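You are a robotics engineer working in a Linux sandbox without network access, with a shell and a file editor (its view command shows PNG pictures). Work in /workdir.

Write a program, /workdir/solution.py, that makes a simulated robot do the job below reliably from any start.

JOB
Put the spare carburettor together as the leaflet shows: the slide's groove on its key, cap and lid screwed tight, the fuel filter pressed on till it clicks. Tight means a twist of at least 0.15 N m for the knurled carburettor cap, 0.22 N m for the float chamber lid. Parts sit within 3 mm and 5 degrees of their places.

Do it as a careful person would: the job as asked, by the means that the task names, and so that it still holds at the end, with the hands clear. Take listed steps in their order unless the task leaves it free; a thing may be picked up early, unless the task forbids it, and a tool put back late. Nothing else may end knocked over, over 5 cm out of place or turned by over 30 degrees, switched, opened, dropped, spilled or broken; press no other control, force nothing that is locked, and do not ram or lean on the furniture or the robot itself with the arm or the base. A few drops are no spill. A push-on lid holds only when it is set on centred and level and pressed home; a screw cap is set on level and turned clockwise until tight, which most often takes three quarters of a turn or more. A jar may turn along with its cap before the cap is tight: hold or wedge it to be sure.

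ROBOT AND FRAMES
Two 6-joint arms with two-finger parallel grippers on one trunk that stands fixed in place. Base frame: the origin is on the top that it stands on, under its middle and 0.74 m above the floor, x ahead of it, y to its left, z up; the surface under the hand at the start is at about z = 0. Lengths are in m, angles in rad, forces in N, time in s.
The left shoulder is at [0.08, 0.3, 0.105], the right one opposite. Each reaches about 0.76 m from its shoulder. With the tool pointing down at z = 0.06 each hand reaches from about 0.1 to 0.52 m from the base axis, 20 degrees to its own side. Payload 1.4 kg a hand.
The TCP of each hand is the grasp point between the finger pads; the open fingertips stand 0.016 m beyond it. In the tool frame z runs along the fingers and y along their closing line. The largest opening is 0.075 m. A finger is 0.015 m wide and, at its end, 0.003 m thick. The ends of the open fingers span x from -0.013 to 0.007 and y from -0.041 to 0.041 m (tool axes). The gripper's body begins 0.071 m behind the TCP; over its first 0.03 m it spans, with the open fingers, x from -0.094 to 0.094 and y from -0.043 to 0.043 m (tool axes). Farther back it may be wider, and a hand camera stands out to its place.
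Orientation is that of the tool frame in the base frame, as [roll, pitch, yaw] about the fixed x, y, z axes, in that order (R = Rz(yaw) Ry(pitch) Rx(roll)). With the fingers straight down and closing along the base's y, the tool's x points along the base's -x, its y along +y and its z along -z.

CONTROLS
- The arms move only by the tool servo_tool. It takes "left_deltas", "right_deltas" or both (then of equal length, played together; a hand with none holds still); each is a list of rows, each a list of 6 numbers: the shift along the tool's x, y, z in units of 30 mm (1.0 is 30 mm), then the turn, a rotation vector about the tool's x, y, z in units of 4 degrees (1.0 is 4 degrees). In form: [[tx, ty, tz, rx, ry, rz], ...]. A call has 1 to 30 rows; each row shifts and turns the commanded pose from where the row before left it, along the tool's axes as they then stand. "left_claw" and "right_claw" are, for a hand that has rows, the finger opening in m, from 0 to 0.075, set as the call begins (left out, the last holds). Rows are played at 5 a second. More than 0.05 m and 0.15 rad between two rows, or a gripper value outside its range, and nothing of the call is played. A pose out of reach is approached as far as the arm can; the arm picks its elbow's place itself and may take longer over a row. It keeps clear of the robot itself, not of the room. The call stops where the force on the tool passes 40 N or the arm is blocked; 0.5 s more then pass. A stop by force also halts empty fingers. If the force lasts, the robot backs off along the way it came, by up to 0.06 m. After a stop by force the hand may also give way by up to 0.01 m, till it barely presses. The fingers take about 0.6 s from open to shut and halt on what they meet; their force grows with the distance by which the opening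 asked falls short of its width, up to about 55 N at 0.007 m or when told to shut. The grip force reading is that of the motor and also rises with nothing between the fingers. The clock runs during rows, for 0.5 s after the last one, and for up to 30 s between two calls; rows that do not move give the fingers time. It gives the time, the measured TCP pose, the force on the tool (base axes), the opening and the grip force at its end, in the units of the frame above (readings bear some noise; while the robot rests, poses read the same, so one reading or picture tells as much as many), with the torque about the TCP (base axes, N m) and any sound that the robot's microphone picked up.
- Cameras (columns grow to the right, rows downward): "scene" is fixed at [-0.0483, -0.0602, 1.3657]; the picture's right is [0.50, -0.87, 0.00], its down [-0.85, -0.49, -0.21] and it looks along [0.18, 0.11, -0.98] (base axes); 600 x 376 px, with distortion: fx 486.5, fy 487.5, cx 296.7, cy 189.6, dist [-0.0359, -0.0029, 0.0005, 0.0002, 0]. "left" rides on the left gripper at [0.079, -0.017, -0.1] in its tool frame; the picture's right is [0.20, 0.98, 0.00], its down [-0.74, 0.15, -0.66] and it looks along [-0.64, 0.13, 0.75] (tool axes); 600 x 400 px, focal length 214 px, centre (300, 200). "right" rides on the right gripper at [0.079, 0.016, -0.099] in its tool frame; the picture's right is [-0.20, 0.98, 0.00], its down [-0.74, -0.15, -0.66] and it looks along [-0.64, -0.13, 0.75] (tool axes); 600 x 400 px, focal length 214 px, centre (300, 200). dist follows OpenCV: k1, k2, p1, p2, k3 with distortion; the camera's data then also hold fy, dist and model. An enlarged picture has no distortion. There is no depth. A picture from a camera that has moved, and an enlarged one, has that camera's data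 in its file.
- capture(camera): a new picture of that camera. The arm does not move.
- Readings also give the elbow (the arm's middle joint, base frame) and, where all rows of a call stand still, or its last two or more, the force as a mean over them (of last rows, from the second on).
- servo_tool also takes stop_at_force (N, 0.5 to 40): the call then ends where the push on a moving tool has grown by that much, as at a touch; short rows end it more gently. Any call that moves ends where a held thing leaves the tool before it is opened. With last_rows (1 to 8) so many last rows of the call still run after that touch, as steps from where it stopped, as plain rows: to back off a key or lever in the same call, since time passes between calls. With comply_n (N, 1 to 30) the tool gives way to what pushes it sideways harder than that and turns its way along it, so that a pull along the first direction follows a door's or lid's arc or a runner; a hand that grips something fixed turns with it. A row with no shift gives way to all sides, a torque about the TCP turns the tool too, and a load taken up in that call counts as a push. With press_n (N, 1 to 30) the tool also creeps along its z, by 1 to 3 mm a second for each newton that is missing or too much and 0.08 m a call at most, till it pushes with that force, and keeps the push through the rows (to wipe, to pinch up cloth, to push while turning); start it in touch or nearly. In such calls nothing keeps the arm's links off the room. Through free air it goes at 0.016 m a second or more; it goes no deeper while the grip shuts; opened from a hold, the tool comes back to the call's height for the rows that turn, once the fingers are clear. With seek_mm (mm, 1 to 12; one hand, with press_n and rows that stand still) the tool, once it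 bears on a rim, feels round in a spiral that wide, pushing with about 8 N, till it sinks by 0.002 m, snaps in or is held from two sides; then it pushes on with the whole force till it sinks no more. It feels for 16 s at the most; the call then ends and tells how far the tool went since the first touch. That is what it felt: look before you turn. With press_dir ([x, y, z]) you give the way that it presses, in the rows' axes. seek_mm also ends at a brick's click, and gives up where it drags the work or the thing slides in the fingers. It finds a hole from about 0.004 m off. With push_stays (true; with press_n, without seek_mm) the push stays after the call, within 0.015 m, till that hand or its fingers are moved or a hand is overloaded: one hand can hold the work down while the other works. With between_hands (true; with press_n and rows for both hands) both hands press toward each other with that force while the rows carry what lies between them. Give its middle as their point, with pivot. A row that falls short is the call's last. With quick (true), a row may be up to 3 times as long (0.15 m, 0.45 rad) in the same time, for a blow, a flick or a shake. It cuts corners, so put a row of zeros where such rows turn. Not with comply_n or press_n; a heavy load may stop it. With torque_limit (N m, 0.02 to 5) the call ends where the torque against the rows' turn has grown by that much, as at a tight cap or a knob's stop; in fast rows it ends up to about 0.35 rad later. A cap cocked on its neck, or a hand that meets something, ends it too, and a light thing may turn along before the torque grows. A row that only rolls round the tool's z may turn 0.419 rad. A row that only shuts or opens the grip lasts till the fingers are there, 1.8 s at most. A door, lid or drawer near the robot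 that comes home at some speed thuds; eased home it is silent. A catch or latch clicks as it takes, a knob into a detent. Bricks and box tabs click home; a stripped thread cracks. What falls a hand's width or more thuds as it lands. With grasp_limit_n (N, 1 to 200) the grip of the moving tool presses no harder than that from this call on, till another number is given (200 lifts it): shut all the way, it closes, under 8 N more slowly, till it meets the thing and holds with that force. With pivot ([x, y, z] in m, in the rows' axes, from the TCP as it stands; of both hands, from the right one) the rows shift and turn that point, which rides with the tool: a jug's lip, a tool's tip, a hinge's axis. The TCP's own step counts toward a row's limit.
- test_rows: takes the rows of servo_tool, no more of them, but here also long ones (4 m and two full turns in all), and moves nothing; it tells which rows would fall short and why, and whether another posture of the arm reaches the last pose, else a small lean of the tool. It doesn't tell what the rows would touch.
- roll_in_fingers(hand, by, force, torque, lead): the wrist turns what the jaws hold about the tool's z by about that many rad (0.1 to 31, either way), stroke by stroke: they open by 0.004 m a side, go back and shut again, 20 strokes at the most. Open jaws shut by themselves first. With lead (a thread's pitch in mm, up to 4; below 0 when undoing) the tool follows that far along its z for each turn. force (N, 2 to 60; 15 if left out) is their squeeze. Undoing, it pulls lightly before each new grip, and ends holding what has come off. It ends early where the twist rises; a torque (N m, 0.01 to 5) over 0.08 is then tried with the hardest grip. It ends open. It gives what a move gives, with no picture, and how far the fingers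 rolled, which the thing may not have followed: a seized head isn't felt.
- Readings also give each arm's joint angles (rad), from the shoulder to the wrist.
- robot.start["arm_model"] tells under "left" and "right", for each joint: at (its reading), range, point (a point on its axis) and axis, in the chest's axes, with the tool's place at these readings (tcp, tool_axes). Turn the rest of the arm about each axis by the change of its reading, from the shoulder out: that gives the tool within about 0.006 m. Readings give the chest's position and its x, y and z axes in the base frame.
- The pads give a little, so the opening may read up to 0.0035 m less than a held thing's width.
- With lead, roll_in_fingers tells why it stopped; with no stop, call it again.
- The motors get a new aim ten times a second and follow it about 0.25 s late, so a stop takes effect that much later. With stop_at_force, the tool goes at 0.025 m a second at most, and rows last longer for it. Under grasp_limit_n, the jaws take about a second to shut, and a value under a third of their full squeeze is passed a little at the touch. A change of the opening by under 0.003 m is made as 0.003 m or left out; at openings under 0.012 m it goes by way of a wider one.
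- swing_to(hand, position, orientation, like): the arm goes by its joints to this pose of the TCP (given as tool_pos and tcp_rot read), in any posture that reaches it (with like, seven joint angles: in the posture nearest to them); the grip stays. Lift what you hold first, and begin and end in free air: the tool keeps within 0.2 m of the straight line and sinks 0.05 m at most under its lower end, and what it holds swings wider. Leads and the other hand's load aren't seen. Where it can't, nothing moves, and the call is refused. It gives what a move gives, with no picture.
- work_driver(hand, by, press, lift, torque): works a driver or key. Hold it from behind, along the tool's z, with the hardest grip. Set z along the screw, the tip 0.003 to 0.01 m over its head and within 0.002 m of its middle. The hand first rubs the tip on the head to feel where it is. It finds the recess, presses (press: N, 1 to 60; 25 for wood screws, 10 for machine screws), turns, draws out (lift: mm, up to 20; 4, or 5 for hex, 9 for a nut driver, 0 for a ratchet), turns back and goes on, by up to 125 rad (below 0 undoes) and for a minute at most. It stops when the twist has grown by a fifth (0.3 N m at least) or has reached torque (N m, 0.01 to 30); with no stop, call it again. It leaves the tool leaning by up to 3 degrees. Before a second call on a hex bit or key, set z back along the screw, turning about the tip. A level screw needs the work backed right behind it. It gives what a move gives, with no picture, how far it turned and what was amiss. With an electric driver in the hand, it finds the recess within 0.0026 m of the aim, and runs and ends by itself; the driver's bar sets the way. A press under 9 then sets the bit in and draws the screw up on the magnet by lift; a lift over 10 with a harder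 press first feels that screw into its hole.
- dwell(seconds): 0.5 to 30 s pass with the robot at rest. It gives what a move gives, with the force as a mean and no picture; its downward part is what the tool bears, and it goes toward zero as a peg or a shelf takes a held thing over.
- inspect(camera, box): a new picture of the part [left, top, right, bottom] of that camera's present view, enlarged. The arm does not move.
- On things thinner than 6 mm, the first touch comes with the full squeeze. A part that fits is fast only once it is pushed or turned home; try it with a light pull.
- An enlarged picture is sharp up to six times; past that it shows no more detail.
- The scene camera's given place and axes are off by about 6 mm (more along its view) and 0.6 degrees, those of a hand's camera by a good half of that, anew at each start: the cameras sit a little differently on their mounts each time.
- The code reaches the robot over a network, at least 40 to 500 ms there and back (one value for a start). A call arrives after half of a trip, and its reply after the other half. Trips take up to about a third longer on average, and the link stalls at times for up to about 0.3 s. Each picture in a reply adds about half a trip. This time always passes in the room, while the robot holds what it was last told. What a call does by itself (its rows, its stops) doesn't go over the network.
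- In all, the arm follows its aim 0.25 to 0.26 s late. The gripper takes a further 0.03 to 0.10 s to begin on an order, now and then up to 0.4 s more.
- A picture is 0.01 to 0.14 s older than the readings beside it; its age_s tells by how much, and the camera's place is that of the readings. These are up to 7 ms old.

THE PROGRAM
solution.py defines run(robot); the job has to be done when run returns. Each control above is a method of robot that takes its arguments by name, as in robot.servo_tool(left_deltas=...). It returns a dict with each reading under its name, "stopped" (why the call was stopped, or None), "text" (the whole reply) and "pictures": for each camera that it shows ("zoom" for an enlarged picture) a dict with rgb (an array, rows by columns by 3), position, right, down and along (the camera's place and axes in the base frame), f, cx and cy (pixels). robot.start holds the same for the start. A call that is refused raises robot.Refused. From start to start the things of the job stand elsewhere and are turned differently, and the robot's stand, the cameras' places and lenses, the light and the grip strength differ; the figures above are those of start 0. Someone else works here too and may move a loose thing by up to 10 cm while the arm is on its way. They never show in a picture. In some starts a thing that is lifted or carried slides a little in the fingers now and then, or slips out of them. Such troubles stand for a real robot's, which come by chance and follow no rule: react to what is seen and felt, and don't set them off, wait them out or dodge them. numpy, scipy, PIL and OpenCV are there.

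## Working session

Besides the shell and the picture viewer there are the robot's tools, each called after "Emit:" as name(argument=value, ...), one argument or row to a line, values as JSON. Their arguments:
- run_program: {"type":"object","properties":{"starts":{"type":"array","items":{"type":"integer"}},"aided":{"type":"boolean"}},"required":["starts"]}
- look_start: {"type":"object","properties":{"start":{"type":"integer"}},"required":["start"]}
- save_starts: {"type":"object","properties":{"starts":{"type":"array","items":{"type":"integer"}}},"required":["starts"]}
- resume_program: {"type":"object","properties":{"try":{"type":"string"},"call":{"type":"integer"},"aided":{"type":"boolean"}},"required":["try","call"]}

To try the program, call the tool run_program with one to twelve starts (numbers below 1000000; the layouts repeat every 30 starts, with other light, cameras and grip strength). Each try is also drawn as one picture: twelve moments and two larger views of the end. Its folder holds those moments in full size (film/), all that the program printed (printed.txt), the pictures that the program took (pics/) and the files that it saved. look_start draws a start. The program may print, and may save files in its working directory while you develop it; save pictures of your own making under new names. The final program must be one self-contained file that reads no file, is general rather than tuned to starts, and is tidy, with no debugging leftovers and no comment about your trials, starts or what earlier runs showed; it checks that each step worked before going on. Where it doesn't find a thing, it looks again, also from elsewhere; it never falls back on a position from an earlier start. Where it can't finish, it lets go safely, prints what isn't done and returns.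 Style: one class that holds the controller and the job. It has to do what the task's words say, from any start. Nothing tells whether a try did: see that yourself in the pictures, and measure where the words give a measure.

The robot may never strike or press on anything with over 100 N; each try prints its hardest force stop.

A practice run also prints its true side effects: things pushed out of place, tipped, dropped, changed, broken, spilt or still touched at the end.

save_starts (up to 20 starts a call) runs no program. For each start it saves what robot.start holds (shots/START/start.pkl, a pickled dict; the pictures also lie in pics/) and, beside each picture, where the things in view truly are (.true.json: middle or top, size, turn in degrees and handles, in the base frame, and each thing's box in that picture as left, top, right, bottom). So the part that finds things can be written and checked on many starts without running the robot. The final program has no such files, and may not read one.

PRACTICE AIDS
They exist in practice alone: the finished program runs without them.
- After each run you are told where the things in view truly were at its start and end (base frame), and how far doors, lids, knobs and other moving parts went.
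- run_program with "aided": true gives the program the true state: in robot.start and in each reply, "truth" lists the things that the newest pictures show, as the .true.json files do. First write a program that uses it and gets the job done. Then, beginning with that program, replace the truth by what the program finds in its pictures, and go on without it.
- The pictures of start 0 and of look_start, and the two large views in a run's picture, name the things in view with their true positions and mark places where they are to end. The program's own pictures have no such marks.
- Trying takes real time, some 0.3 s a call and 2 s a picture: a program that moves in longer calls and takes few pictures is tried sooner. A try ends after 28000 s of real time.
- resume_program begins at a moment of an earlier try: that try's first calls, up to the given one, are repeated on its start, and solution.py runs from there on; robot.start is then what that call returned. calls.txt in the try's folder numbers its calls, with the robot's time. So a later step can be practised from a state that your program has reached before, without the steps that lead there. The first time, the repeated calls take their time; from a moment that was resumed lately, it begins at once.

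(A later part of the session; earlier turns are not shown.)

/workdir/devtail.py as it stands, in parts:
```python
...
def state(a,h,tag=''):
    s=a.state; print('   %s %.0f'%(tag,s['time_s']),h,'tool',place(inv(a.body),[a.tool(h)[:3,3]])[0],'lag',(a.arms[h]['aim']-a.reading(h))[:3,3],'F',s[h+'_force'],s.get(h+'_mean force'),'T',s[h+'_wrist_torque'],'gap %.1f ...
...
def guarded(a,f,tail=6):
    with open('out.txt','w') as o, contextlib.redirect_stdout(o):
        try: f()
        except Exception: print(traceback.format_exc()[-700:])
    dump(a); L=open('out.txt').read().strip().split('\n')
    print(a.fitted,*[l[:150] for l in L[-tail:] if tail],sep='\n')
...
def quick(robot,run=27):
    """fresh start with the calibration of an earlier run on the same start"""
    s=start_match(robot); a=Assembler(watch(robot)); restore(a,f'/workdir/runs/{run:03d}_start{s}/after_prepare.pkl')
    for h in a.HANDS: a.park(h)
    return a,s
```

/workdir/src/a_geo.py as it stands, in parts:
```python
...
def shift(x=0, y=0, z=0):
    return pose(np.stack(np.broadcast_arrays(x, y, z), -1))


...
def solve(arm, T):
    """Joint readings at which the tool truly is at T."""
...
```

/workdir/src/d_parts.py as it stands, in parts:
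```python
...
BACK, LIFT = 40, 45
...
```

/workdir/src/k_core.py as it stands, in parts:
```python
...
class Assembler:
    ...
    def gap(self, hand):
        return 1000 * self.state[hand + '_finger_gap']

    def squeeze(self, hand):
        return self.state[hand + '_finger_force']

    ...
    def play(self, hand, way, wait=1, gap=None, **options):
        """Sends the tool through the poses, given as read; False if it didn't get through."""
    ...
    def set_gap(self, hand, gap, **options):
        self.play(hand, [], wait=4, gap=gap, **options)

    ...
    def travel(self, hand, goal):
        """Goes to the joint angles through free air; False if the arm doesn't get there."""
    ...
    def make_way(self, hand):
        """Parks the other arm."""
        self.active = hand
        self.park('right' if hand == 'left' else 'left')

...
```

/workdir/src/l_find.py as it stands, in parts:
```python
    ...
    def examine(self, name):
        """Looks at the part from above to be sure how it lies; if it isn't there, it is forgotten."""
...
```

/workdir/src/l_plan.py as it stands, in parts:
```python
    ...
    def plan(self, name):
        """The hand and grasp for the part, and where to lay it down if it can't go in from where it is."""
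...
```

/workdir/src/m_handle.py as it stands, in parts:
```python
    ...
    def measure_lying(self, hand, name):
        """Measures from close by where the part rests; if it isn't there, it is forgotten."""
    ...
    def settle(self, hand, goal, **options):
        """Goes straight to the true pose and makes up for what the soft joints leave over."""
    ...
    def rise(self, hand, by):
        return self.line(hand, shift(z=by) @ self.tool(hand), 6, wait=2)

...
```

```bash
cd /workdir && cat src/b_vis.py devtail.py x10.py x9.py
```

```text
# ------------------------------------------------------------------ shapes and their edges

def shape(rings=(), walls=(), lines=(), tubes=(), hulls=()):
    """A thing's edges and the solids that hide them; round pieces lie about the z axis.

    rings: (radius, z, side), with side 1 or -1 for the near or the far half alone;
    walls: (radius, z, radius, z); lines: pairs of points; tubes: (inner radius, outer
    radius, bottom, top); hulls: sets of corner points.
    """
    own = np.eye(4)
    return dict(rings=[(own, *r) for r in rings], walls=[(own, *w) for w in walls],
                lines=[(own, np.array(ends, float)) for ends in lines],
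                tubes=[(own, *t) for t in tubes],
                hulls=[(own, np.unique(ConvexHull(h).equations.round(6), axis=0)) for h in hulls])


def join(*pieces):
    """One shape from pairs of a pose and a shape."""
    return {kind: [(T @ item[0], *item[1:]) for T, piece in pieces for item in piece[kind]]
            for kind in ('rings', 'walls', 'lines', 'tubes', 'hulls')}


def corners(xs, ys, zs):
    return np.stack(grid(xs, ys, zs), 1).astype(float)


def chain(points):
    return list(zip(points[:-1], points[1:]))


def hidden(solid, P, eye, slack=0.25):
    """Which of the points P the shape hides from the eye."""
    reach = norm(eye - P, axis=1)
    rays = (eye - P) / reach[:, None]
    out = np.zeros(len(P), bool)
    for T, inner, outer, bottom, top in solid['tubes']:
        o, d = (P - T[:3, 3]) @ T[:3, :3], rays @ T[:3, :3] + 1e-9
        flat = (d[:, :2] ** 2).sum(1)
        mid = -(o[:, :2] * d[:, :2]).sum(1) / flat
        half_out, half_in = (np.sqrt(np.maximum(mid ** 2 - ((o[:, :2] ** 2).sum(1) - r * r) / flat, 0))
                             for r in (outer - slack, inner + slack))
        ends = np.sort((np.array([bottom + slack, top - slack]) - o[:, 2:]) / d[:, 2:])
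        enter = np.maximum(np.maximum(mid - half_out, ends[:, 0]), 0)
        leave = np.minimum(np.minimum(mid + half_out, ends[:, 1]), reach)
        out |= (leave > enter) & ((inner == 0) | (enter < mid - half_in) | (leave > mid + half_in))
    for T, planes in solid['hulls']:
        o, d = (P - T[:3, 3]) @ T[:3, :3], rays @ T[:3, :3] @ planes[:, :3].T + 1e-9
        t = -(o @ planes[:, :3].T + planes[:, 3] + slack) / d
        out |= (np.minimum(np.where(d > 0, t, np.inf).min(1), reach)
                > np.maximum(np.where(d < 0, t, 0).max(1), 0))
    return out


def outline(thing, eye, spacing):
    """Points and directions of the edges that the thing shows to the eye, in its own frame."""
    points, ways = [], []

    def add_line(T, a, b):
        n = max(2, int(norm(b - a) / spacing))
        points.append(place(T, a + np.outer((np.arange(n) + 0.5) / n, b - a)))
        ways.append(np.tile(T[:3, :3] @ unit(b - a), (n, 1)))

    for T, radius, z, side in thing['rings']:
        P = ring(radius, z, max(8, int(2 * PI * radius / spacing)))
        P = P[side * ((place(inv(T), [eye]) - P) * P)[:, :2].sum(1) >= 0]
        points.append(place(T, P))
        ways.append(unit(np.cross(Z, P)) @ T[:3, :3].T)
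    for T, r0, z0, r1, z1 in thing['walls']:
        e = place(inv(T), [eye])[0]
        level = (r0 + (r1 - r0) * (e[2] - z0) / (z1 - z0)) / (np.hypot(*e[:2]) + 1e-9)
        if abs(level) < 0.95:
            for a in np.arctan2(e[1], e[0]) + np.arccos(level) * np.array([1, -1]):
                out = np.array([np.cos(a), np.sin(a), 0])
                add_line(T, r0 * out + z0 * Z, r1 * out + z1 * Z)
    for T, ends in thing['lines']:
        add_line(T, *ends)
    points, ways = np.vstack(points), np.vstack(ways)
    shown = ~hidden(thing, points, eye)
    return points[shown], ways[shown]


# ------------------------------------------------------------------ pictures

def make_view(picture, camera, cover):
    """A picture with its camera's pose and the shape of whatever stands before the lens."""
    rgb = picture['rgb'].astype(np.float32) / 255
    return dict(rgb=rgb, soft=cv2.GaussianBlur(np.sqrt(rgb + 0.01), (0, 0), 0.8), camera=camera,
                f=picture['f'], centre=np.array([picture['cx'], picture['cy']]) - 0.5, cover=cover)


def project(view, P):
    Q = (P - view['camera'][:3, 3]) @ view['camera'][:3, :3]
    return Q[..., :2] / np.maximum(Q[..., 2:], 1) * view['f'] + view['centre']


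def ground(view, uv, z):
    """Where the rays through the pixels meet the level z."""
    uv = np.atleast_2d(uv)
    rays = np.c_[(uv - view['centre']) / view['f'], np.ones(len(uv))] @ view['camera'][:3, :3].T
    eye = view['camera'][:3, 3]
    return eye + rays * (z - eye[2]) / np.minimum(rays[:, 2:], -1e-3)


def sample(image, uv):
    uv = uv.astype(np.float32)
    return cv2.remap(image, uv[..., 0], uv[..., 1], cv2.INTER_LINEAR, borderMode=cv2.BORDER_REPLICATE)


def in_sight(view, P):
    uv = project(view, P)
    inside = (uv > 2).all(1) & (uv < np.array(view['rgb'].shape[1::-1]) - 3).all(1)
    return inside & ~hidden(view['cover'], P, view['camera'][:3, 3], -1.0)


def edges_in(view, thing, T, spacing):
    """The thing's visible edge points: in the world, in the picture, and their normals there."""
    P, ways = outline(thing, place(inv(T), [view['camera'][:3, 3]])[0], spacing)
    P, ways = place(T, P), ways @ T[:3, :3].T
    shown = in_sight(view, P)
    P, ways = P[shown], ways[shown]
    uv = project(view, P)
    return P, uv, unit(project(view, P + 0.1 * ways) - uv) @ np.array([[0, 1], [-1, 0]])


def nearest_edge(view, uv, normals, sigma):
    """Offset along each normal to the likeliest edge in the picture, and a weight for it."""
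    reach = np.ceil(2.5 * sigma) + 2
    steps = np.arange(-reach, reach + 0.1, 0.5)
    spots = uv[:, None] + steps[:, None] * normals[:, None]
    along = (normals @ np.array([[0, 1], [-1, 0]]))[:, None]
    line = sum(sample(view['soft'], spots + k * along) for k in (-1.5, 0, 1.5)) / 3
    slope, steps = norm(line[:, 4:] - line[:, :-4], axis=2) / 2, steps[3:-3]
    mid = slope[:, 1:-1]
    peaks = (mid > slope[:, :-2]) & (mid >= slope[:, 2:])
    merit = peaks * mid / (mid + 0.03) * np.exp(-0.5 * (steps / sigma) ** 2)
    i, j = np.arange(len(uv)), merit.argmax(1)
    a, b, c = slope[i, j], slope[i, j + 1], slope[i, j + 2]
    found = merit[i, j] > 0
    offset = steps[j] + 0.25 * (a - c) / np.minimum(a - 2 * b + c, -1e-9)
    return found * offset, found * b * b / (b * b + 0.015 ** 2)


def edge_terms(view, thing, T, sigma, spacing):
    """Edge points, their miss in sigmas, its change with a shift of each point, and weights."""
    P, uv, normals = edges_in(view, thing, T, spacing)
    if len(P) == 0:
        return P, np.zeros(0), P, np.zeros(0)
    R = view['camera'][:3, :3]
    Q = (P - view['camera'][:3, 3]) @ R
    pixels = max(1.0, sigma * view['f'] / np.median(Q[:, 2]))
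    offset, weight = nearest_edge(view, uv, normals, pixels)
    change = np.c_[normals, -(normals * Q[:, :2]).sum(1) / Q[:, 2]] * view['f'] / Q[:, 2:]
    return P, offset / pixels, change @ R.T / pixels, weight


def match(view, thing, T, sigma, spacing):
    """How well the shape's edges lie on the picture's as it stands, from 0 to 1."""
    _, miss, _, weight = edge_terms(view, thing, T, sigma, spacing)
    return (weight / (1 + 4 * miss ** 2)).sum() / (len(miss) + 4)


def fit_edges(views, thing, T, sigmas, leeway=(20, 20, 20, .3, .3, .3), spacing=1.0):
    """Moves the shape from T onto its edges in the views; gives the pose and a score in 0..1.

    sigmas: how far off (mm) edges are looked for in each round; leeway: how far the pose
    is expected to lie from T, in world axes.
    """
    start, stiff = T, 1 / np.array(leeway, float) ** 2
    things = thing if isinstance(thing, list) else [thing] * len(views)
    for sigma in sigmas:
        terms = [edge_terms(view, shown, T, sigma, spacing) for view, shown in zip(views, things)]
        P, miss, change, weight = (np.concatenate(part) for part in zip(*terms))
        if len(P) < 12:
            return start, 0.0
        A = np.c_[change, np.cross(P - T[:3, 3], change)]
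        gone = np.r_[T[:3, 3] - start[:3, 3], to_six(T @ inv(start))[3:]]
        step = np.zeros(6)
        for _ in range(5):
            w = weight / (1 + 4 * (miss - A @ step) ** 2)
            step = np.linalg.solve((A.T * w) @ A + np.diag(stiff), (A.T * w) @ miss - stiff * gone)
        T = pose(T[:3, 3] + step[:3], from_six(step)[:3, :3] @ T[:3, :3])
    return T, w.mean()


def edge_maps(view, pixels):
    """How clear an edge of each of twelve directions is, on a grid that is that many pixels wide."""
    small = cv2.resize(view['soft'], None, fx=1 / pixels, fy=1 / pixels, interpolation=cv2.INTER_AREA)
    du, dv = (cv2.Sobel(small, -1, k, 1 - k, scale=1 / 8) for k in (1, 0))
    maps = []
    for a in np.arange(12) * PI / 12:
        across, along = norm(du * np.cos(a) + dv * np.sin(a), axis=2), norm(dv * np.cos(a) - du * np.sin(a), axis=2)
        clear = np.maximum(across - 1.5 * along, 0)
        maps.append(cv2.blur(cv2.dilate(np.float32(clear / (clear + 0.015)), np.ones((3, 3))), (3, 3)))
    return np.array(maps)


def slide_about(view, thing, guesses, reach, grain=0.6):
    """Shifts each guess, level and by up to reach mm, to where it best matches the edges.

    Gives the shifted poses, the best first.
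    """
    pixels = max(1.0, grain * view['f'] / norm(guesses[0][:3, 3] - view['camera'][:3, 3]))
    n = int(reach / grain)
    maps = np.pad(edge_maps(view, pixels), ((0, 0), (n + 1, n + 1), (n + 1, n + 1)))
    windows = np.lib.stride_tricks.sliding_window_view(maps, (2 * n + 1, 2 * n + 1), (1, 2))
    found = []
    for T in guesses:
        P, uv, normals = edges_in(view, thing, T, 3 * grain)
        if len(P) < 12:
            continue
        way = np.round(np.arctan2(normals[:, 1], normals[:, 0]) * 12 / PI).astype(int) % 12
        u, v = ((uv.T + 0.5) / pixels + 1).astype(int)
        merit = windows[way, v, u].sum(0) / (len(P) + 5)
        moved = (np.array(np.unravel_index(merit.argmax(), merit.shape))[::-1] - n) * pixels
        middle = P.mean(0)
        found.append((merit.max(), pose(ground(view, project(view, middle) + moved, middle[2])[0] - middle) @ T))
    return [T for _, T in sorted(found, key=lambda item: -item[0])]


# ---- development only
import pickle, time as _time
np.set_printoptions(precision=2, suppress=True, linewidth=200)
LOG=[]; CALLS=[0]; BUDGET=[1100]
def pack(view):
    return dict(jpg=cv2.imencode('.png',(view['rgb']*255+.5).astype(np.uint8))[1],**{k:v for k,v in view.items() if k not in('rgb','soft')})
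def _debug(self,tag,view=None,thing=None,T=None,*rest):
    print('%5.0f #%d'%(self.state['time_s'],CALLS[0]),tag,*['%.2f'%r if isinstance(r,float) else r for r in rest])
    if view is not None:
        LOG.append(dict(tag=tag,view=pack(view),thing=thing,T=T,rest=rest,t=self.state['time_s'],truth=dict(TRUTH),body=self.body,tools={h:self.tool(h) for h in self.arms},gaps={h:self.gap(h) for h in self.arms}))
Assembler.debug=_debug
TRUTH={}
def watch(robot):
    def wrapped(f,name):
        def g(**kw):
            if CALLS[0]>BUDGET[0]: raise RuntimeError('call budget')
            r=f(**kw); CALLS[0]+=1
            if 'heard' in r['text']: print('   HEARD #%d'%CALLS[0],[l for l in r['text'].split('\n') if 'heard' in l])
            for t in r.get('truth') or []: TRUTH[t['name']]=t
            if r.get('stopped') or 'out of reach' in r['text']: print('   !',name,r.get('stopped'),[l for l in r['text'].split('\n') if 'reach' in l])
            return r
        return g
    class R: pass
    w=R(); w.start=robot.start; w.Refused=robot.Refused
    for t in robot.start.get('truth') or []: TRUTH[t['name']]=t
    for n in('servo_tool','capture','inspect','dwell','roll_in_fingers','test_rows','swing_to'): setattr(w,n,wrapped(getattr(robot,n),n))
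    return w
def dump(a):
    pickle.dump(dict(log=LOG,arms=a.arms,body=a.body,truth=TRUTH,things=a.things,extra={k:v for k,v in a.__dict__.items() if k not in('robot','state','arms','body','things')}),open('log.pkl','wb'))
SHORT=dict(slide='throttle slide',needle='jet needle',spring='slide spring',cap='knurled carburettor cap',float='brass float',washer='red fibre washer',lid='float chamber lid',filter='fuel filter')
def restore(a,path):
    D=pickle.load(open(path,'rb')); a.body=D['body']; a.things=D['things']; a.__dict__.update(D['extra'])
    a.arms=D['arms']
    for h in a.arms: a.arms[h]['aim']=a.reading(h); a.arms[h].setdefault('snags',[])
def true_pose(a,n):
    t=TRUTH[n]; c=np.array(TRUTH['spare carburettor']['centre'])*[1000,1000,0]
    return a.body@pose(np.array(t['centre'])*1000-c)@turn(Z,(t['yaw']+90)*DEG),t
def from_truth(a,only=None):
    flat=lambda T:shift(z=-T[2,3])@T
    a.things['leaflet']=(flat(true_pose(a,'carburettor leaflet')[0])@shift(-100),LEAFLET)
    for h,n in(('left','slide parts board'),('right','float parts board')): a.things[h+' board']=(flat(true_pose(a,n)[0]),BOARD); a.things[h+' stands']=(flat(true_pose(a,n)[0]),STANDS[h])
    for k,n in SHORT.items():
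        if n in TRUTH and k not in a.fitted and only in(None,k):
            T,t=true_pose(a,n)
            if t['tilt']>80: T=T@turn(Z,-PI/2)@turn(Y,PI/2)
            a.things[k]=(T@shift(z=-PARTS[k]['length']/2),PARTS[k]['shape'])
    if 'needle' not in a.things and 'needle' not in a.fitted and only is None: a.things['needle']=(a.things['left board'][0]@NEEDLE_STAND,PARTS['needle']['shape'])
def tell(a,k):
    t=TRUTH.get(SHORT[k]); c=np.array(TRUTH['spare carburettor']['centre'])*[1000,1000,0]
    if t: print('   TRUE',k,np.array(t['centre'])*1000-c,'yaw',t['yaw'],'tilt',t['tilt'],t['foot_top_z'],{x:t[x] for x in t if x not in('name','centre','size','yaw','tilt','foot_top_z','box')})
def state(a,h,tag=''):
    s=a.state; print('   %s %.0f'%(tag,s['time_s']),h,'tool',place(inv(a.body),[a.tool(h)[:3,3]])[0],'lag',(a.arms[h]['aim']-a.reading(h))[:3,3],'F',s[h+'_force'],s.get(h+'_mean force'),'T',s[h+'_wrist_torque'],'gap %.1f'%a.gap(h),s[h+'_finger_force'],[l for l in s['text'].split('\n') if 'sound' in l or 'heard' in l])
def resumed(robot,run,s):
    st=pickle.load(open(f'/workdir/shots/{s}/start.pkl','rb')); w=watch(robot); now=w.start; w.start=st
    a=Assembler(w); a.state=now; p=f'/workdir/runs/{run:03d}_start{s}/log.pkl'; restore(a,p)
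    for k,v in pickle.load(open(p,'rb'))['truth'].items(): TRUTH.setdefault(k,v)
    return a

Assembler.state_line=lambda a,h,tag:state(a,h,tag)
def _soft(a,name,height):
    print('CHECK FAILED',name,height); tell(a,name); t=TRUTH.get(SHORT[name]); return False
Assembler.soft_check=_soft
def truth_search(a,name):
    h=a.active or 'left'; a.set_gap(h,0); a.park(h)
    TRUTH.pop(SHORT[name],None)
    a.robot.capture(camera='scene')
    for h in a.HANDS:
        if SHORT[name] not in TRUTH: a.view(h)
    if SHORT[name] not in TRUTH: raise Trouble('no truth for '+name)
    from_truth(a,name); print('FROM TRUTH',name); tell(a,name)
if not hasattr(Assembler,'search'): Assembler.search=truth_search
def press_line(a,h,force,off):
    arm=a.arms[h]; q=a.angles(h); T=tool_at(arm,q); M=tool_at(arm,q+1e-4*np.eye(6))
    J=np.c_[(M[:,:3,3]-T[:3,3])/1000,to_six(M@inv(T))[:,3:]]/1e-4
    F=a.state.get(h+'_mean force') or a.state[h+'_force']
    print('   press %d'%force,'off',to_six(off)*[1,1,1,57,57,57],'F',F,'dq',((angles_of(arm,arm['aim'])-q)*1000).round(),'tau',-J@np.r_[a.state[h+'_force'],a.state[h+'_wrist_torque']])
Assembler.press_line=press_line

import sys,traceback,contextlib
def guarded(a,f,tail=6):
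    with open('out.txt','w') as o, contextlib.redirect_stdout(o):
        try: f()
        except Exception: print(traceback.format_exc()[-700:])
    dump(a); L=open('out.txt').read().strip().split('\n')
    print(a.fitted,*[l[:150] for l in L[-tail:] if tail],sep='\n')
def resumed2(robot,run,s,after,call=0):
    st=pickle.load(open(f'/workdir/shots/{s}/start.pkl','rb')); w=watch(robot); now=w.start; w.start=st; CALLS[0]=call
    a=Assembler(w); a.state=now; p=f'/workdir/runs/{run:03d}_start{s}/after_{after}.pkl'; restore(a,p)
    for k,v in pickle.load(open(p,'rb'))['truth'].items(): TRUTH.setdefault(k,v)
    return a
def checkpoint(a,n):
    print('CHECKPOINT',n,CALLS[0])
    pickle.dump(dict(log=[],arms=a.arms,body=a.body,truth=TRUTH,things=a.things,extra={k:v for k,v in a.__dict__.items() if k not in('robot','state','arms','body','things')}),open(f'after_{n}.pkl','wb'))
def errs(a):
    o=[]
    for k,n in SHORT.items():
        if k in a.things and n in TRUTH:
            T=a.things[k][0]; P,t=true_pose(a,n); e=place(T,[PARTS[k]['length']/2*Z])[0]-P[:3,3]
            if norm(e)>5 or abs(tilt_of(T)/DEG-t['tilt'])>5: o.append('%s %s tilt %.0f/%.0f'%(k,e.round(),tilt_of(T)/DEG,t['tilt']))
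    for k,n,dx in(('left board','slide parts board',0),('right board','float parts board',0),('leaflet','carburettor leaflet',92)):
        if k in a.things and n in TRUTH:
            e=to_six(inv(true_pose(a,n)[0])@a.things[k][0]@shift(dx))[[0,1,5]]*(1,1,57)
            if np.abs(e).max()>5: o.append('%s %s'%(k,e.round()))
    print('ERRS',CALLS[0],o)
def start_no():
    import os,re
    m=re.search(r'start(\d+)',os.getcwd())
    return int(m.group(1)) if m else None
def start_match(robot):
    for s in range(20):
        st=pickle.load(open(f'/workdir/shots/{s}/start.pkl','rb'))
        if np.allclose(st['pictures']['scene']['position'],robot.start['pictures']['scene']['position'],atol=1e-4): return s
def quick(robot,run=27):
    """fresh start with the calibration of an earlier run on the same start"""
    s=start_match(robot); a=Assembler(watch(robot)); restore(a,f'/workdir/runs/{run:03d}_start{s}/after_prepare.pkl')
    for h in a.HANDS: a.park(h)
    return a,s
def run(robot):
    a,s=quick(robot,29)
    def f():
        a.examine('washer'); hand,grasp,rest=a.plan('washer'); arm=a.arms[hand]
        a.make_way(hand); a.set_gap(hand,66,grasp_limit_n=200)
        a.travel(hand,solve(arm,a.things['washer'][0]@grasp@shift(z=-BACK)))
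        for back in (14,0):
            a.measure_lying(hand,'washer'); a.settle(hand,a.things['washer'][0]@grasp@shift(z=-back),step=8)
        for rep in range(6):
            r=[]
            for g in 52-0.1*rep+np.arange(0,-4.2,-0.6):
                a.set_gap(hand,g+4); w=(a.gap(hand),a.squeeze(hand)); a.set_gap(hand,g)
                r.append('%.1f:%.1f/%.1f>%.1f/%.1f%s'%(g,*w,a.gap(hand),a.squeeze(hand),'!' if a.state['stopped'] else ''))
                if a.squeeze(hand)>3: break
            print('R',*r[-3:])
            if a.squeeze(hand)>20: print('R',a.state['text'].replace('\n',' ')[:200])
        a.set_gap(hand,66); a.rise(hand,40)
    guarded(a,f,0)
def run(robot):
    a=Assembler(watch(robot))
    def f():
        try:
            try: a.prepare()
            finally: errs(a)
            checkpoint(a,'prepare'); del LOG[:]
            for n in PARTS:
                print('=======',n); a.fit(n); tell(a,n); checkpoint(a,n)
        except Trouble as e: print('TROUBLE',e)
        a.clear_away()
    guarded(a,f,2)
```

```bash
cd /workdir && for s in runs/030_*; do echo $s; grep -E '^R|   !' $s/out.txt | cut -c1-260; done 2>/dev/null | head -100; cat mk.sh lg.sh
```

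```text
runs/030_start1
R 50.2:54.1/0.1>50.0/0.0 49.6:54.1/0.0>50.0/0.1 49.0:53.0/0.1>49.6/3.8
R 50.1:53.7/0.1>50.0/1.1 49.5:54.1/0.1>50.0/0.6 48.9:53.0/0.1>49.6/4.1
R 50.0:53.7/0.0>50.0/1.0 49.4:54.1/0.1>50.0/0.4 48.8:53.0/0.1>49.6/4.5
R 50.5:54.7/0.1>50.7/0.1 49.9:53.7/0.1>49.6/0.8 49.3:52.7/0.0>49.6/4.4
R 50.4:54.7/0.1>50.7/0.1 49.8:53.7/0.1>49.6/0.7 49.2:52.7/0.1>49.6/4.0
R 50.3:54.7/0.1>50.7/0.1 49.7:53.7/0.0>49.6/1.1 49.1:52.7/0.0>49.6/4.4
runs/030_start11
R 51.4:55.9/0.1>51.1/0.0 50.8:54.8/0.0>51.1/0.0 50.2:54.0/0.0>50.7/3.6
R 51.3:55.5/0.0>51.4/0.1 50.7:54.8/0.1>50.7/1.0 50.1:53.6/0.0>50.7/4.5
R 51.2:55.5/0.1>51.4/0.1 50.6:54.8/0.0>50.7/1.2 50.0:53.6/0.1>50.7/4.2
R 51.1:55.5/0.0>50.7/1.0 50.5:54.8/0.1>51.1/0.5 49.9:54.0/0.1>50.7/4.1
   ! servo_tool stopped in row 3 (right hand): the held thing left the tool; the commanded pose is now the measured one []
R 51.0:54.8/0.0>50.7/1.0 50.4:54.8/0.1>51.1/0.1 49.8:54.0/0.0>49.6/53.5!
R time_s: 107.6 left_tool_pos: [0.3101, 0.3767, 0.2017] left_tcp_rot: [-3.128, 0.339, -2.841] left_force: [-0.3, -0.1, 0.3] left_mean force: [0.02, 0.07, 0.01] left_wrist_torque: [0.0, -0.01, -0.01] lef
R 51.5:55.9/0.2>51.8/0.0 50.9:54.8/0.0>50.7/0.7 50.3:53.6/0.2>50.0/13.0
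runs/030_start13
R 50.2:54.4/0.1>50.4/0.1 49.6:53.4/0.1>49.6/1.9 49.0:52.8/0.0>49.6/4.2
R 50.1:54.4/0.1>50.4/0.0 49.5:53.6/0.0>49.6/1.0 48.9:52.8/0.0>49.6/4.3
R 50.0:54.4/0.1>50.4/0.0 49.4:53.6/0.0>49.6/1.7 48.8:52.8/0.1>49.6/4.4
   ! servo_tool stopped in row 3 (right hand): the held thing left the tool; the commanded pose is now the measured one []
R 49.9:53.6/0.1>49.6/1.3 49.3:53.6/0.0>49.8/0.1 48.7:52.8/0.0>48.6/50.9!
R time_s: 105.6 left_tool_pos: [0.3134, 0.3494, 0.201] left_tcp_rot: [-3.072, 0.314, -2.826] left_force: [0.2, 0.2, 0.4] left_mean force: [0.07, -0.08, 0.0] left_wrist_torque: [-0.01, 0.02, -0.02] left_
R 50.4:54.6/0.2>50.6/0.1 49.8:53.6/0.1>49.6/1.1 49.2:52.8/0.0>49.6/3.4
R 50.3:54.4/0.1>50.4/0.0 49.7:53.6/0.0>49.6/1.3 49.1:52.8/0.0>49.6/4.5
runs/030_start19
R 49.6:53.7/0.1>49.7/0.0 49.0:52.8/0.0>49.3/2.4 48.4:52.1/0.1>49.1/4.6
   ! servo_tool stopped in row 4 (right hand): the held thing left the tool; the commanded pose is now the measured one []
R 49.5:53.0/0.0>49.3/0.3 48.9:53.2/0.1>49.3/0.0 48.3:52.1/0.1>48.2/48.8!
R time_s: 81.3 left_tool_pos: [0.2952, 0.3884, 0.1994] left_tcp_rot: [3.105, 0.29, -2.849] left_force: [-0.3, -0.1, -0.2] left_mean force: [-0.09, -0.05, 0.22] left_wrist_torque: [0.0, -0.02, 0.05] left
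   ! servo_tool stopped in row 4 (right hand): the held thing left the tool; the commanded pose is now the measured one []
R 49.4:53.2/0.0>49.3/0.6 48.8:53.2/0.1>49.3/0.5 48.2:52.4/0.1>48.2/48.5!
R time_s: 107.8 left_tool_pos: [0.2952, 0.3884, 0.1994] left_tcp_rot: [3.105, 0.29, -2.849] left_force: [0.3, -0.2, 1.0] left_mean force: [0.06, -0.32, 0.0] left_wrist_torque: [0.01, 0.01, 0.01] left_fi
R 49.9:54.1/0.0>50.2/0.2 49.3:53.2/0.0>49.3/0.0 48.7:52.1/0.1>49.1/5.0
R 49.8:53.9/0.1>49.9/0.0 49.2:53.0/0.1>49.3/0.6 48.6:52.1/0.1>49.1/4.2
R 49.7:53.9/0.1>49.9/0.0 49.1:53.0/0.0>49.3/0.5 48.5:52.1/0.0>49.1/4.4
runs/030_start9
   ! servo_tool stopped in row 4 (right hand): the held thing left the tool; the commanded pose is now the measured one []
R 49.6:53.9/0.0>49.9/0.0 49.0:53.0/0.1>49.3/2.0 48.4:52.4/0.0>48.4/50.4!
R time_s: 54.7 left_tool_pos: [0.2826, 0.371, 0.1949] left_tcp_rot: [-3.133, 0.211, -2.838] left_force: [-0.2, -0.6, 0.4] left_mean force: [0.2, -0.11, -0.08] left_wrist_torque: [-0.03, 0.02, 0.02] left
   ! servo_tool stopped in row 4 (right hand): the held thing left the tool; the commanded pose is now the measured one []
R 49.5:53.3/0.1>49.3/0.7 48.9:53.3/0.1>49.3/0.1 48.3:52.4/0.0>48.0/50.1!
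R time_s: 77.1 left_tool_pos: [0.2826, 0.371, 0.195] left_tcp_rot: [-3.133, 0.211, -2.838] left_force: [0.4, 0.1, 0.9] left_mean force: [0.12, -0.05, 0.13] left_wrist_torque: [0.01, 0.01, 0.03] left_fin
   ! servo_tool stopped in row 4 (right hand): the held thing left the tool; the commanded pose is now the measured one []
R 49.4:53.3/0.1>49.3/0.7 48.8:53.3/0.0>49.3/0.0 48.2:52.4/0.0>48.0/49.9!
R time_s: 99.7 left_tool_pos: [0.2826, 0.371, 0.195] left_tcp_rot: [-3.133, 0.211, -2.838] left_force: [0.1, 0.2, 0.4] left_mean force: [0.1, -0.08, 0.02] left_wrist_torque: [0.0, 0.0, 0.01] left_finger
R 49.9:54.2/0.1>50.2/0.1 49.3:53.3/0.1>49.3/0.9 48.7:52.1/0.1>49.0/3.8
R 49.8:53.9/0.1>49.9/0.1 49.2:53.0/0.0>49.3/0.8 48.6:52.1/0.1>49.0/4.1
R 49.7:53.9/0.0>49.9/0.0 49.1:53.0/0.0>49.3/0.9 48.5:52.1/0.0>49.0/4.2
#!/bin/bash
cd /workdir; cat src/*.py devtail.py $1 > solution.py; python3 -c "import ast;ast.parse(open('/workdir/solution.py').read())"
#!/bin/bash
# lg.sh RUN START PART [head]
awk -v p="======= $3" '/^=======/{on=($0==p)} on' /workdir/runs/$(printf %03d $1)_start$2/out.txt | grep -v -E " (settle|scores|wide|survey)" | cut -c1-${W:-190} | head -${4:-60}
```

```bash
cd /workdir && cat > x10.py <<'EOF'
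def run(robot):
    a,s=quick(robot,29)
    def f():
        a.examine('washer'); hand,grasp,rest=a.plan('washer'); arm=a.arms[hand]
        a.make_way(hand); a.set_gap(hand,66,grasp_limit_n=200)
        a.travel(hand,solve(arm,a.things['washer'][0]@grasp@shift(z=-BACK)))
        for back in (14,0):
            a.measure_lying(hand,'washer'); a.settle(hand,a.things['washer'][0]@grasp@shift(z=-back),step=8)
        top=51.0
        for rep in range(3):
            r=[]
            for g in top-0.05*rep+np.arange(0,-4.2,-0.15):
                a.play(hand,[],wait=1,gap=g+4); a.play(hand,[],wait=1 if rep==1 else 4,gap=g)
                r.append('%.2f>%.1f/%.1f%s'%(g,a.gap(hand),a.squeeze(hand),'!' if a.state['stopped'] else ''))
                if a.squeeze(hand)>3: break
            print('R',*r[-6:]); top=g+0.75
        for d in (0.3,0.6,0.9,1.5):
            a.play(hand,[],wait=1,gap=g+4); t=a.state['time_s']; a.play(hand,[],wait=1,gap=g-d)
            r='S %.2f>%.1f/%.1f%s dt %.1f'%(g-d,a.gap(hand),a.squeeze(hand),'!' if a.state['stopped'] else '',a.state['time_s']-t)
            a.play(hand,[],wait=4); print(r,'then %.1f/%.1f%s'%(a.gap(hand),a.squeeze(hand),'!' if a.state['stopped'] else ''))
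        a.set_gap(hand,66); a.rise(hand,40)
    guarded(a,f,0)
EOF
./mk.sh x10.py
```

```text
(no output)
```

Emit:
run_program(
  starts=[9,11,13,19],
  aided=true,
)

```text
start 9: the program ran to its end; ended at 144 s after 82 calls; force stops 0; side effects: cb gasket broken; picture: runs/031_start9/film.png
truly, at the start (base frame, m): spare carburettor middle [0.235, 0.077, 0.046], turned -90.0 degrees; throttle slide middle [0.334, 0.323, 0.026], turned -25.0 degrees; slide spring middle [0.305, 0.405, 0.022], turned 28.0 degrees; brass float middle [0.286, -0.071, 0.018], turned 58.0 degrees; red fibre washer middle [0.254, -0.266, 0.018], turned -83.0 degrees; knurled carburettor cap middle [0.306, 0.506, 0.019], turned -28.0 degrees; float chamber lid middle [0.343, -0.227, 0.022], turned 48.0 degrees; fuel filter middle [0.248, -0.342, 0.011], turned -90.0 degrees; float parts board middle [0.293, -0.216, 0.01], turned -83.0 degrees; slide parts board middle [0.273, 0.398, 0.023], turned -122.0 degrees; carburettor leaflet middle [0.535, 0.018, 0.133], turned -94.0 degrees
truly, at the end (base frame, m): spare carburettor middle [0.235, 0.077, 0.046], turned -90.0 degrees; throttle slide middle [0.334, 0.323, 0.026], turned -25.0 degrees; slide spring middle [0.305, 0.405, 0.022], turned 28.0 degrees; brass float middle [0.286, -0.071, 0.018], turned 58.0 degrees; red fibre washer middle [0.254, -0.267, 0.018], turned -83.0 degrees; knurled carburettor cap middle [0.306, 0.506, 0.019], turned -28.0 degrees; float chamber lid middle [0.343, -0.227, 0.022], turned 48.0 degrees; fuel filter middle [0.248, -0.342, 0.011], turned -98.0 degrees; float parts board middle [0.293, -0.216, 0.01], turned -83.0 degrees; slide parts board middle [0.273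, 0.398, 0.023], turned -122.0 degrees; carburettor leaflet middle [0.535, 0.018, 0.133], turned -94.0 degrees
[]

start 11: the program ran to its end; ended at 111 s after 59 calls; force stops 0; side effects: cb gasket broken; picture: runs/031_start11/film.png
truly, at the start (base frame, m): spare carburettor middle [0.285, -0.073, 0.046], turned -90.0 degrees; throttle slide middle [0.283, 0.299, 0.026], turned -175.0 degrees; jet needle middle [0.372, 0.167, 0.033], turned -94.0 degrees; slide spring middle [0.355, 0.204, 0.022], turned 65.0 degrees; brass float middle [0.238, -0.199, 0.018], turned 16.0 degrees; red fibre washer middle [0.3, -0.383, 0.018], turned -90.0 degrees; knurled carburettor cap middle [0.493, 0.259, 0.013], turned -99.0 degrees; float chamber lid middle [0.461, -0.193, 0.013], turned 77.0 degrees; fuel filter middle [0.364, -0.463, 0.01], turned -29.0 degrees; float parts board middle [0.345, -0.338, 0.01], turned -90.0 degrees; slide parts board middle [0.335, 0.215, 0.023], turned -94.0 degrees; carburettor leaflet middle [0.625, -0.079, 0.133], turned -90.0 degrees
truly, at the end (base frame, m): spare carburettor middle [0.285, -0.073, 0.046], turned -90.0 degrees; throttle slide middle [0.283, 0.299, 0.026], turned -175.0 degrees; jet needle middle [0.372, 0.167, 0.033], turned -94.0 degrees; slide spring middle [0.355, 0.204, 0.022], turned 65.0 degrees; brass float middle [0.238, -0.199, 0.018], turned 16.0 degrees; red fibre washer middle [0.3, -0.383, 0.018], turned -90.0 degrees; knurled carburettor cap middle [0.493, 0.259, 0.013], turned -99.0 degrees; float chamber lid middle [0.461, -0.193, 0.013], turned 77.0 degrees; float parts board middle [0.345, -0.338, 0.01], turned -90.0 degrees; slide parts board middle [0.335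, 0.215, 0.023], turned -94.0 degrees; carburettor leaflet middle [0.625, -0.079, 0.133], turned -90.0 degrees
[]

start 13: the program ran to its end; ended at 115 s after 74 calls; force stops 0; side effects: cb gasket broken; picture: runs/031_start13/film.png
truly, at the start (base frame, m): spare carburettor middle [0.285, 0.027, 0.046], turned -90.0 degrees; throttle slide middle [0.195, 0.408, 0.017], turned 23.0 degrees; jet needle middle [0.385, 0.247, 0.033], turned -90.0 degrees; slide spring middle [0.199, 0.264, 0.013], turned 8.0 degrees; brass float middle [0.229, -0.137, 0.023], turned 49.0 degrees; red fibre washer middle [0.265, -0.29, 0.018], turned -76.0 degrees; knurled carburettor cap middle [0.485, 0.302, 0.013], turned 16.0 degrees; float chamber lid middle [0.305, -0.124, 0.02], turned -65.0 degrees; fuel filter middle [0.202, -0.229, 0.019], turned 12.0 degrees; slide parts board middle [0.345, 0.292, 0.023], turned -90.0 degrees; float parts board middle [0.298, -0.236, 0.01], turned -76.0 degrees; carburettor leaflet middle [0.588, 0.028, 0.133], turned -91.0 degrees
truly, at the end (base frame, m): spare carburettor middle [0.285, 0.027, 0.046], turned -90.0 degrees; jet needle middle [0.385, 0.247, 0.033], turned -90.0 degrees; slide spring middle [0.199, 0.264, 0.013], turned 8.0 degrees; brass float middle [0.229, -0.136, 0.023], turned 49.0 degrees; red fibre washer middle [0.265, -0.29, 0.018], turned -77.0 degrees; knurled carburettor cap middle [0.485, 0.302, 0.013], turned 16.0 degrees; float chamber lid middle [0.305, -0.124, 0.02], turned -65.0 degrees; fuel filter middle [0.202, -0.229, 0.019], turned 12.0 degrees; float parts board middle [0.298, -0.236, 0.01], turned -76.0 degrees; slide parts board middle [0.345, 0.292,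 0.023], turned -90.0 degrees; carburettor leaflet middle [0.588, 0.028, 0.133], turned -91.0 degrees
[]

start 19: the program ran to its end; ended at 134 s after 81 calls; force stops 0; side effects: none; picture: runs/031_start19/film.png
truly, at the start (base frame, m): spare carburettor middle [0.285, 0.127, 0.046], turned -90.0 degrees; jet needle middle [0.346, 0.391, 0.033], turned -81.0 degrees; slide spring middle [0.274, 0.378, 0.022], turned 98.0 degrees; brass float middle [0.266, -0.022, 0.018], turned 94.0 degrees; red fibre washer middle [0.298, -0.215, 0.018], turned -91.0 degrees; knurled carburettor cap middle [0.398, 0.491, 0.018], turned -112.0 degrees; float chamber lid middle [0.387, -0.081, 0.022], turned 139.0 degrees; fuel filter middle [0.314, -0.109, 0.019], turned 83.0 degrees; float parts board middle [0.344, -0.17, 0.01], turned -91.0 degrees; slide parts board middle [0.299, 0.428, 0.023], turned -81.0 degrees; carburettor leaflet middle [0.595, 0.21, 0.133], turned -81.0 degrees
truly, at the end (base frame, m): spare carburettor middle [0.285, 0.127, 0.046], turned -90.0 degrees; throttle slide middle [0.177, 0.409, 0.01], turned -81.0 degrees; jet needle middle [0.346, 0.391, 0.033], turned -81.0 degrees; slide spring middle [0.274, 0.378, 0.022], turned 98.0 degrees; brass float middle [0.266, -0.022, 0.018], turned 94.0 degrees; red fibre washer middle [0.299, -0.215, 0.018], turned -92.0 degrees; knurled carburettor cap middle [0.398, 0.491, 0.018], turned -112.0 degrees; float chamber lid middle [0.387, -0.081, 0.022], turned 139.0 degrees; fuel filter middle [0.315, -0.109, 0.019], turned 24.0 degrees; float parts board middle [0.344, -0.17, 0.01], turned -91.0 degrees; slide parts board middle [0.299, 0.428, 0.023], turned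 -81.0 degrees; carburettor leaflet middle [0.595, 0.21, 0.133], turned -81.0 degrees
[]
```

```bash
cd /workdir && for s in runs/031_*; do echo $s; grep -E '^[RS] |   !' $s/out.txt | cut -c1-200; done 2>/dev/null | head -100
```

```text
runs/031_start11
R 51.00>51.1/0.2 50.85>51.1/0.2 50.70>51.1/0.1 50.55>51.1/0.1 50.40>50.7/3.7
R 51.10>51.1/1.1 50.95>51.1/0.2 50.80>51.1/0.1 50.65>51.1/0.1 50.50>51.1/0.0 50.35>50.7/4.0
R 51.00>51.1/1.2 50.85>51.1/0.2 50.70>51.1/0.1 50.55>51.1/0.0 50.40>50.7/3.9
S 50.10>50.7/5.2 dt 1.2 then 50.7/5.7
S 49.80>50.3/5.1 dt 1.0 then 50.3/5.5
S 49.50>50.3/6.9 dt 1.7 then 50.3/7.7
S 48.90>50.3/10.3 dt 1.2 then 50.3/10.3
runs/031_start13
R 50.10>50.4/0.1 49.95>50.4/0.0 49.80>49.8/1.9 49.65>49.8/0.6 49.50>49.8/0.3 49.35>49.6/3.9
R 50.05>49.8/1.1 49.90>49.8/0.2 49.75>49.8/0.0 49.60>49.8/0.0 49.45>49.8/0.1 49.30>49.6/3.8
R 49.95>49.8/1.0 49.80>49.8/0.2 49.65>49.8/0.1 49.50>49.8/0.0 49.35>49.6/4.1
S 49.05>49.6/5.4 dt 1.0 then 49.6/5.0
S 48.75>49.6/5.3 dt 1.0 then 49.6/5.0
   ! servo_tool stopped in row 2 (right hand): the held thing left the tool; the commanded pose is now the measured one []
S 48.45>48.8/20.4 dt 0.8 then 48.4/51.5!
S 47.85>49.2/7.9 dt 0.9 then 49.2/7.9
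runs/031_start19
R 49.50>49.7/0.1 49.35>49.7/0.1 49.20>49.3/1.7 49.05>49.3/0.9 48.90>49.3/0.2 48.75>49.1/3.9
R 49.45>49.3/0.6 49.30>49.3/0.1 49.15>49.3/0.0 49.00>49.3/0.0 48.85>49.3/0.1 48.70>49.1/4.2
R 49.35>49.3/1.0 49.20>49.3/0.2 49.05>49.3/0.0 48.90>49.3/0.1 48.75>49.1/4.0
S 48.45>49.1/5.1 dt 1.0 then 49.1/5.2
S 48.15>49.1/5.0 dt 0.9 then 49.1/4.9
S 47.85>48.8/10.6 dt 1.8 then 48.8/10.2
S 47.25>48.8/9.8 dt 1.1 then 48.8/10.8
runs/031_start9
R 49.50>49.9/0.0 49.35>49.3/1.1 49.20>49.3/0.8 49.05>49.3/0.1 48.90>49.3/0.7 48.75>49.0/3.7
R 49.45>49.3/0.8 49.30>49.3/0.3 49.15>49.3/0.1 49.00>49.3/0.1 48.85>49.0/4.2
R 49.50>49.3/0.6 49.35>49.3/0.2 49.20>49.3/0.1 49.05>49.3/0.1 48.90>49.3/0.1 48.75>49.0/3.8
S 48.45>49.0/5.1 dt 1.2 then 49.0/4.8
   ! servo_tool stopped in row 1 (right hand): the held thing left the tool; the commanded pose is now the measured one []
S 48.15>48.7/4.6 dt 1.7 then 48.0/50.9!
S 47.85>48.7/10.9 dt 1.9 then 48.7/10.9
S 47.25>48.7/10.9 dt 0.9 then 48.7/10.8
```

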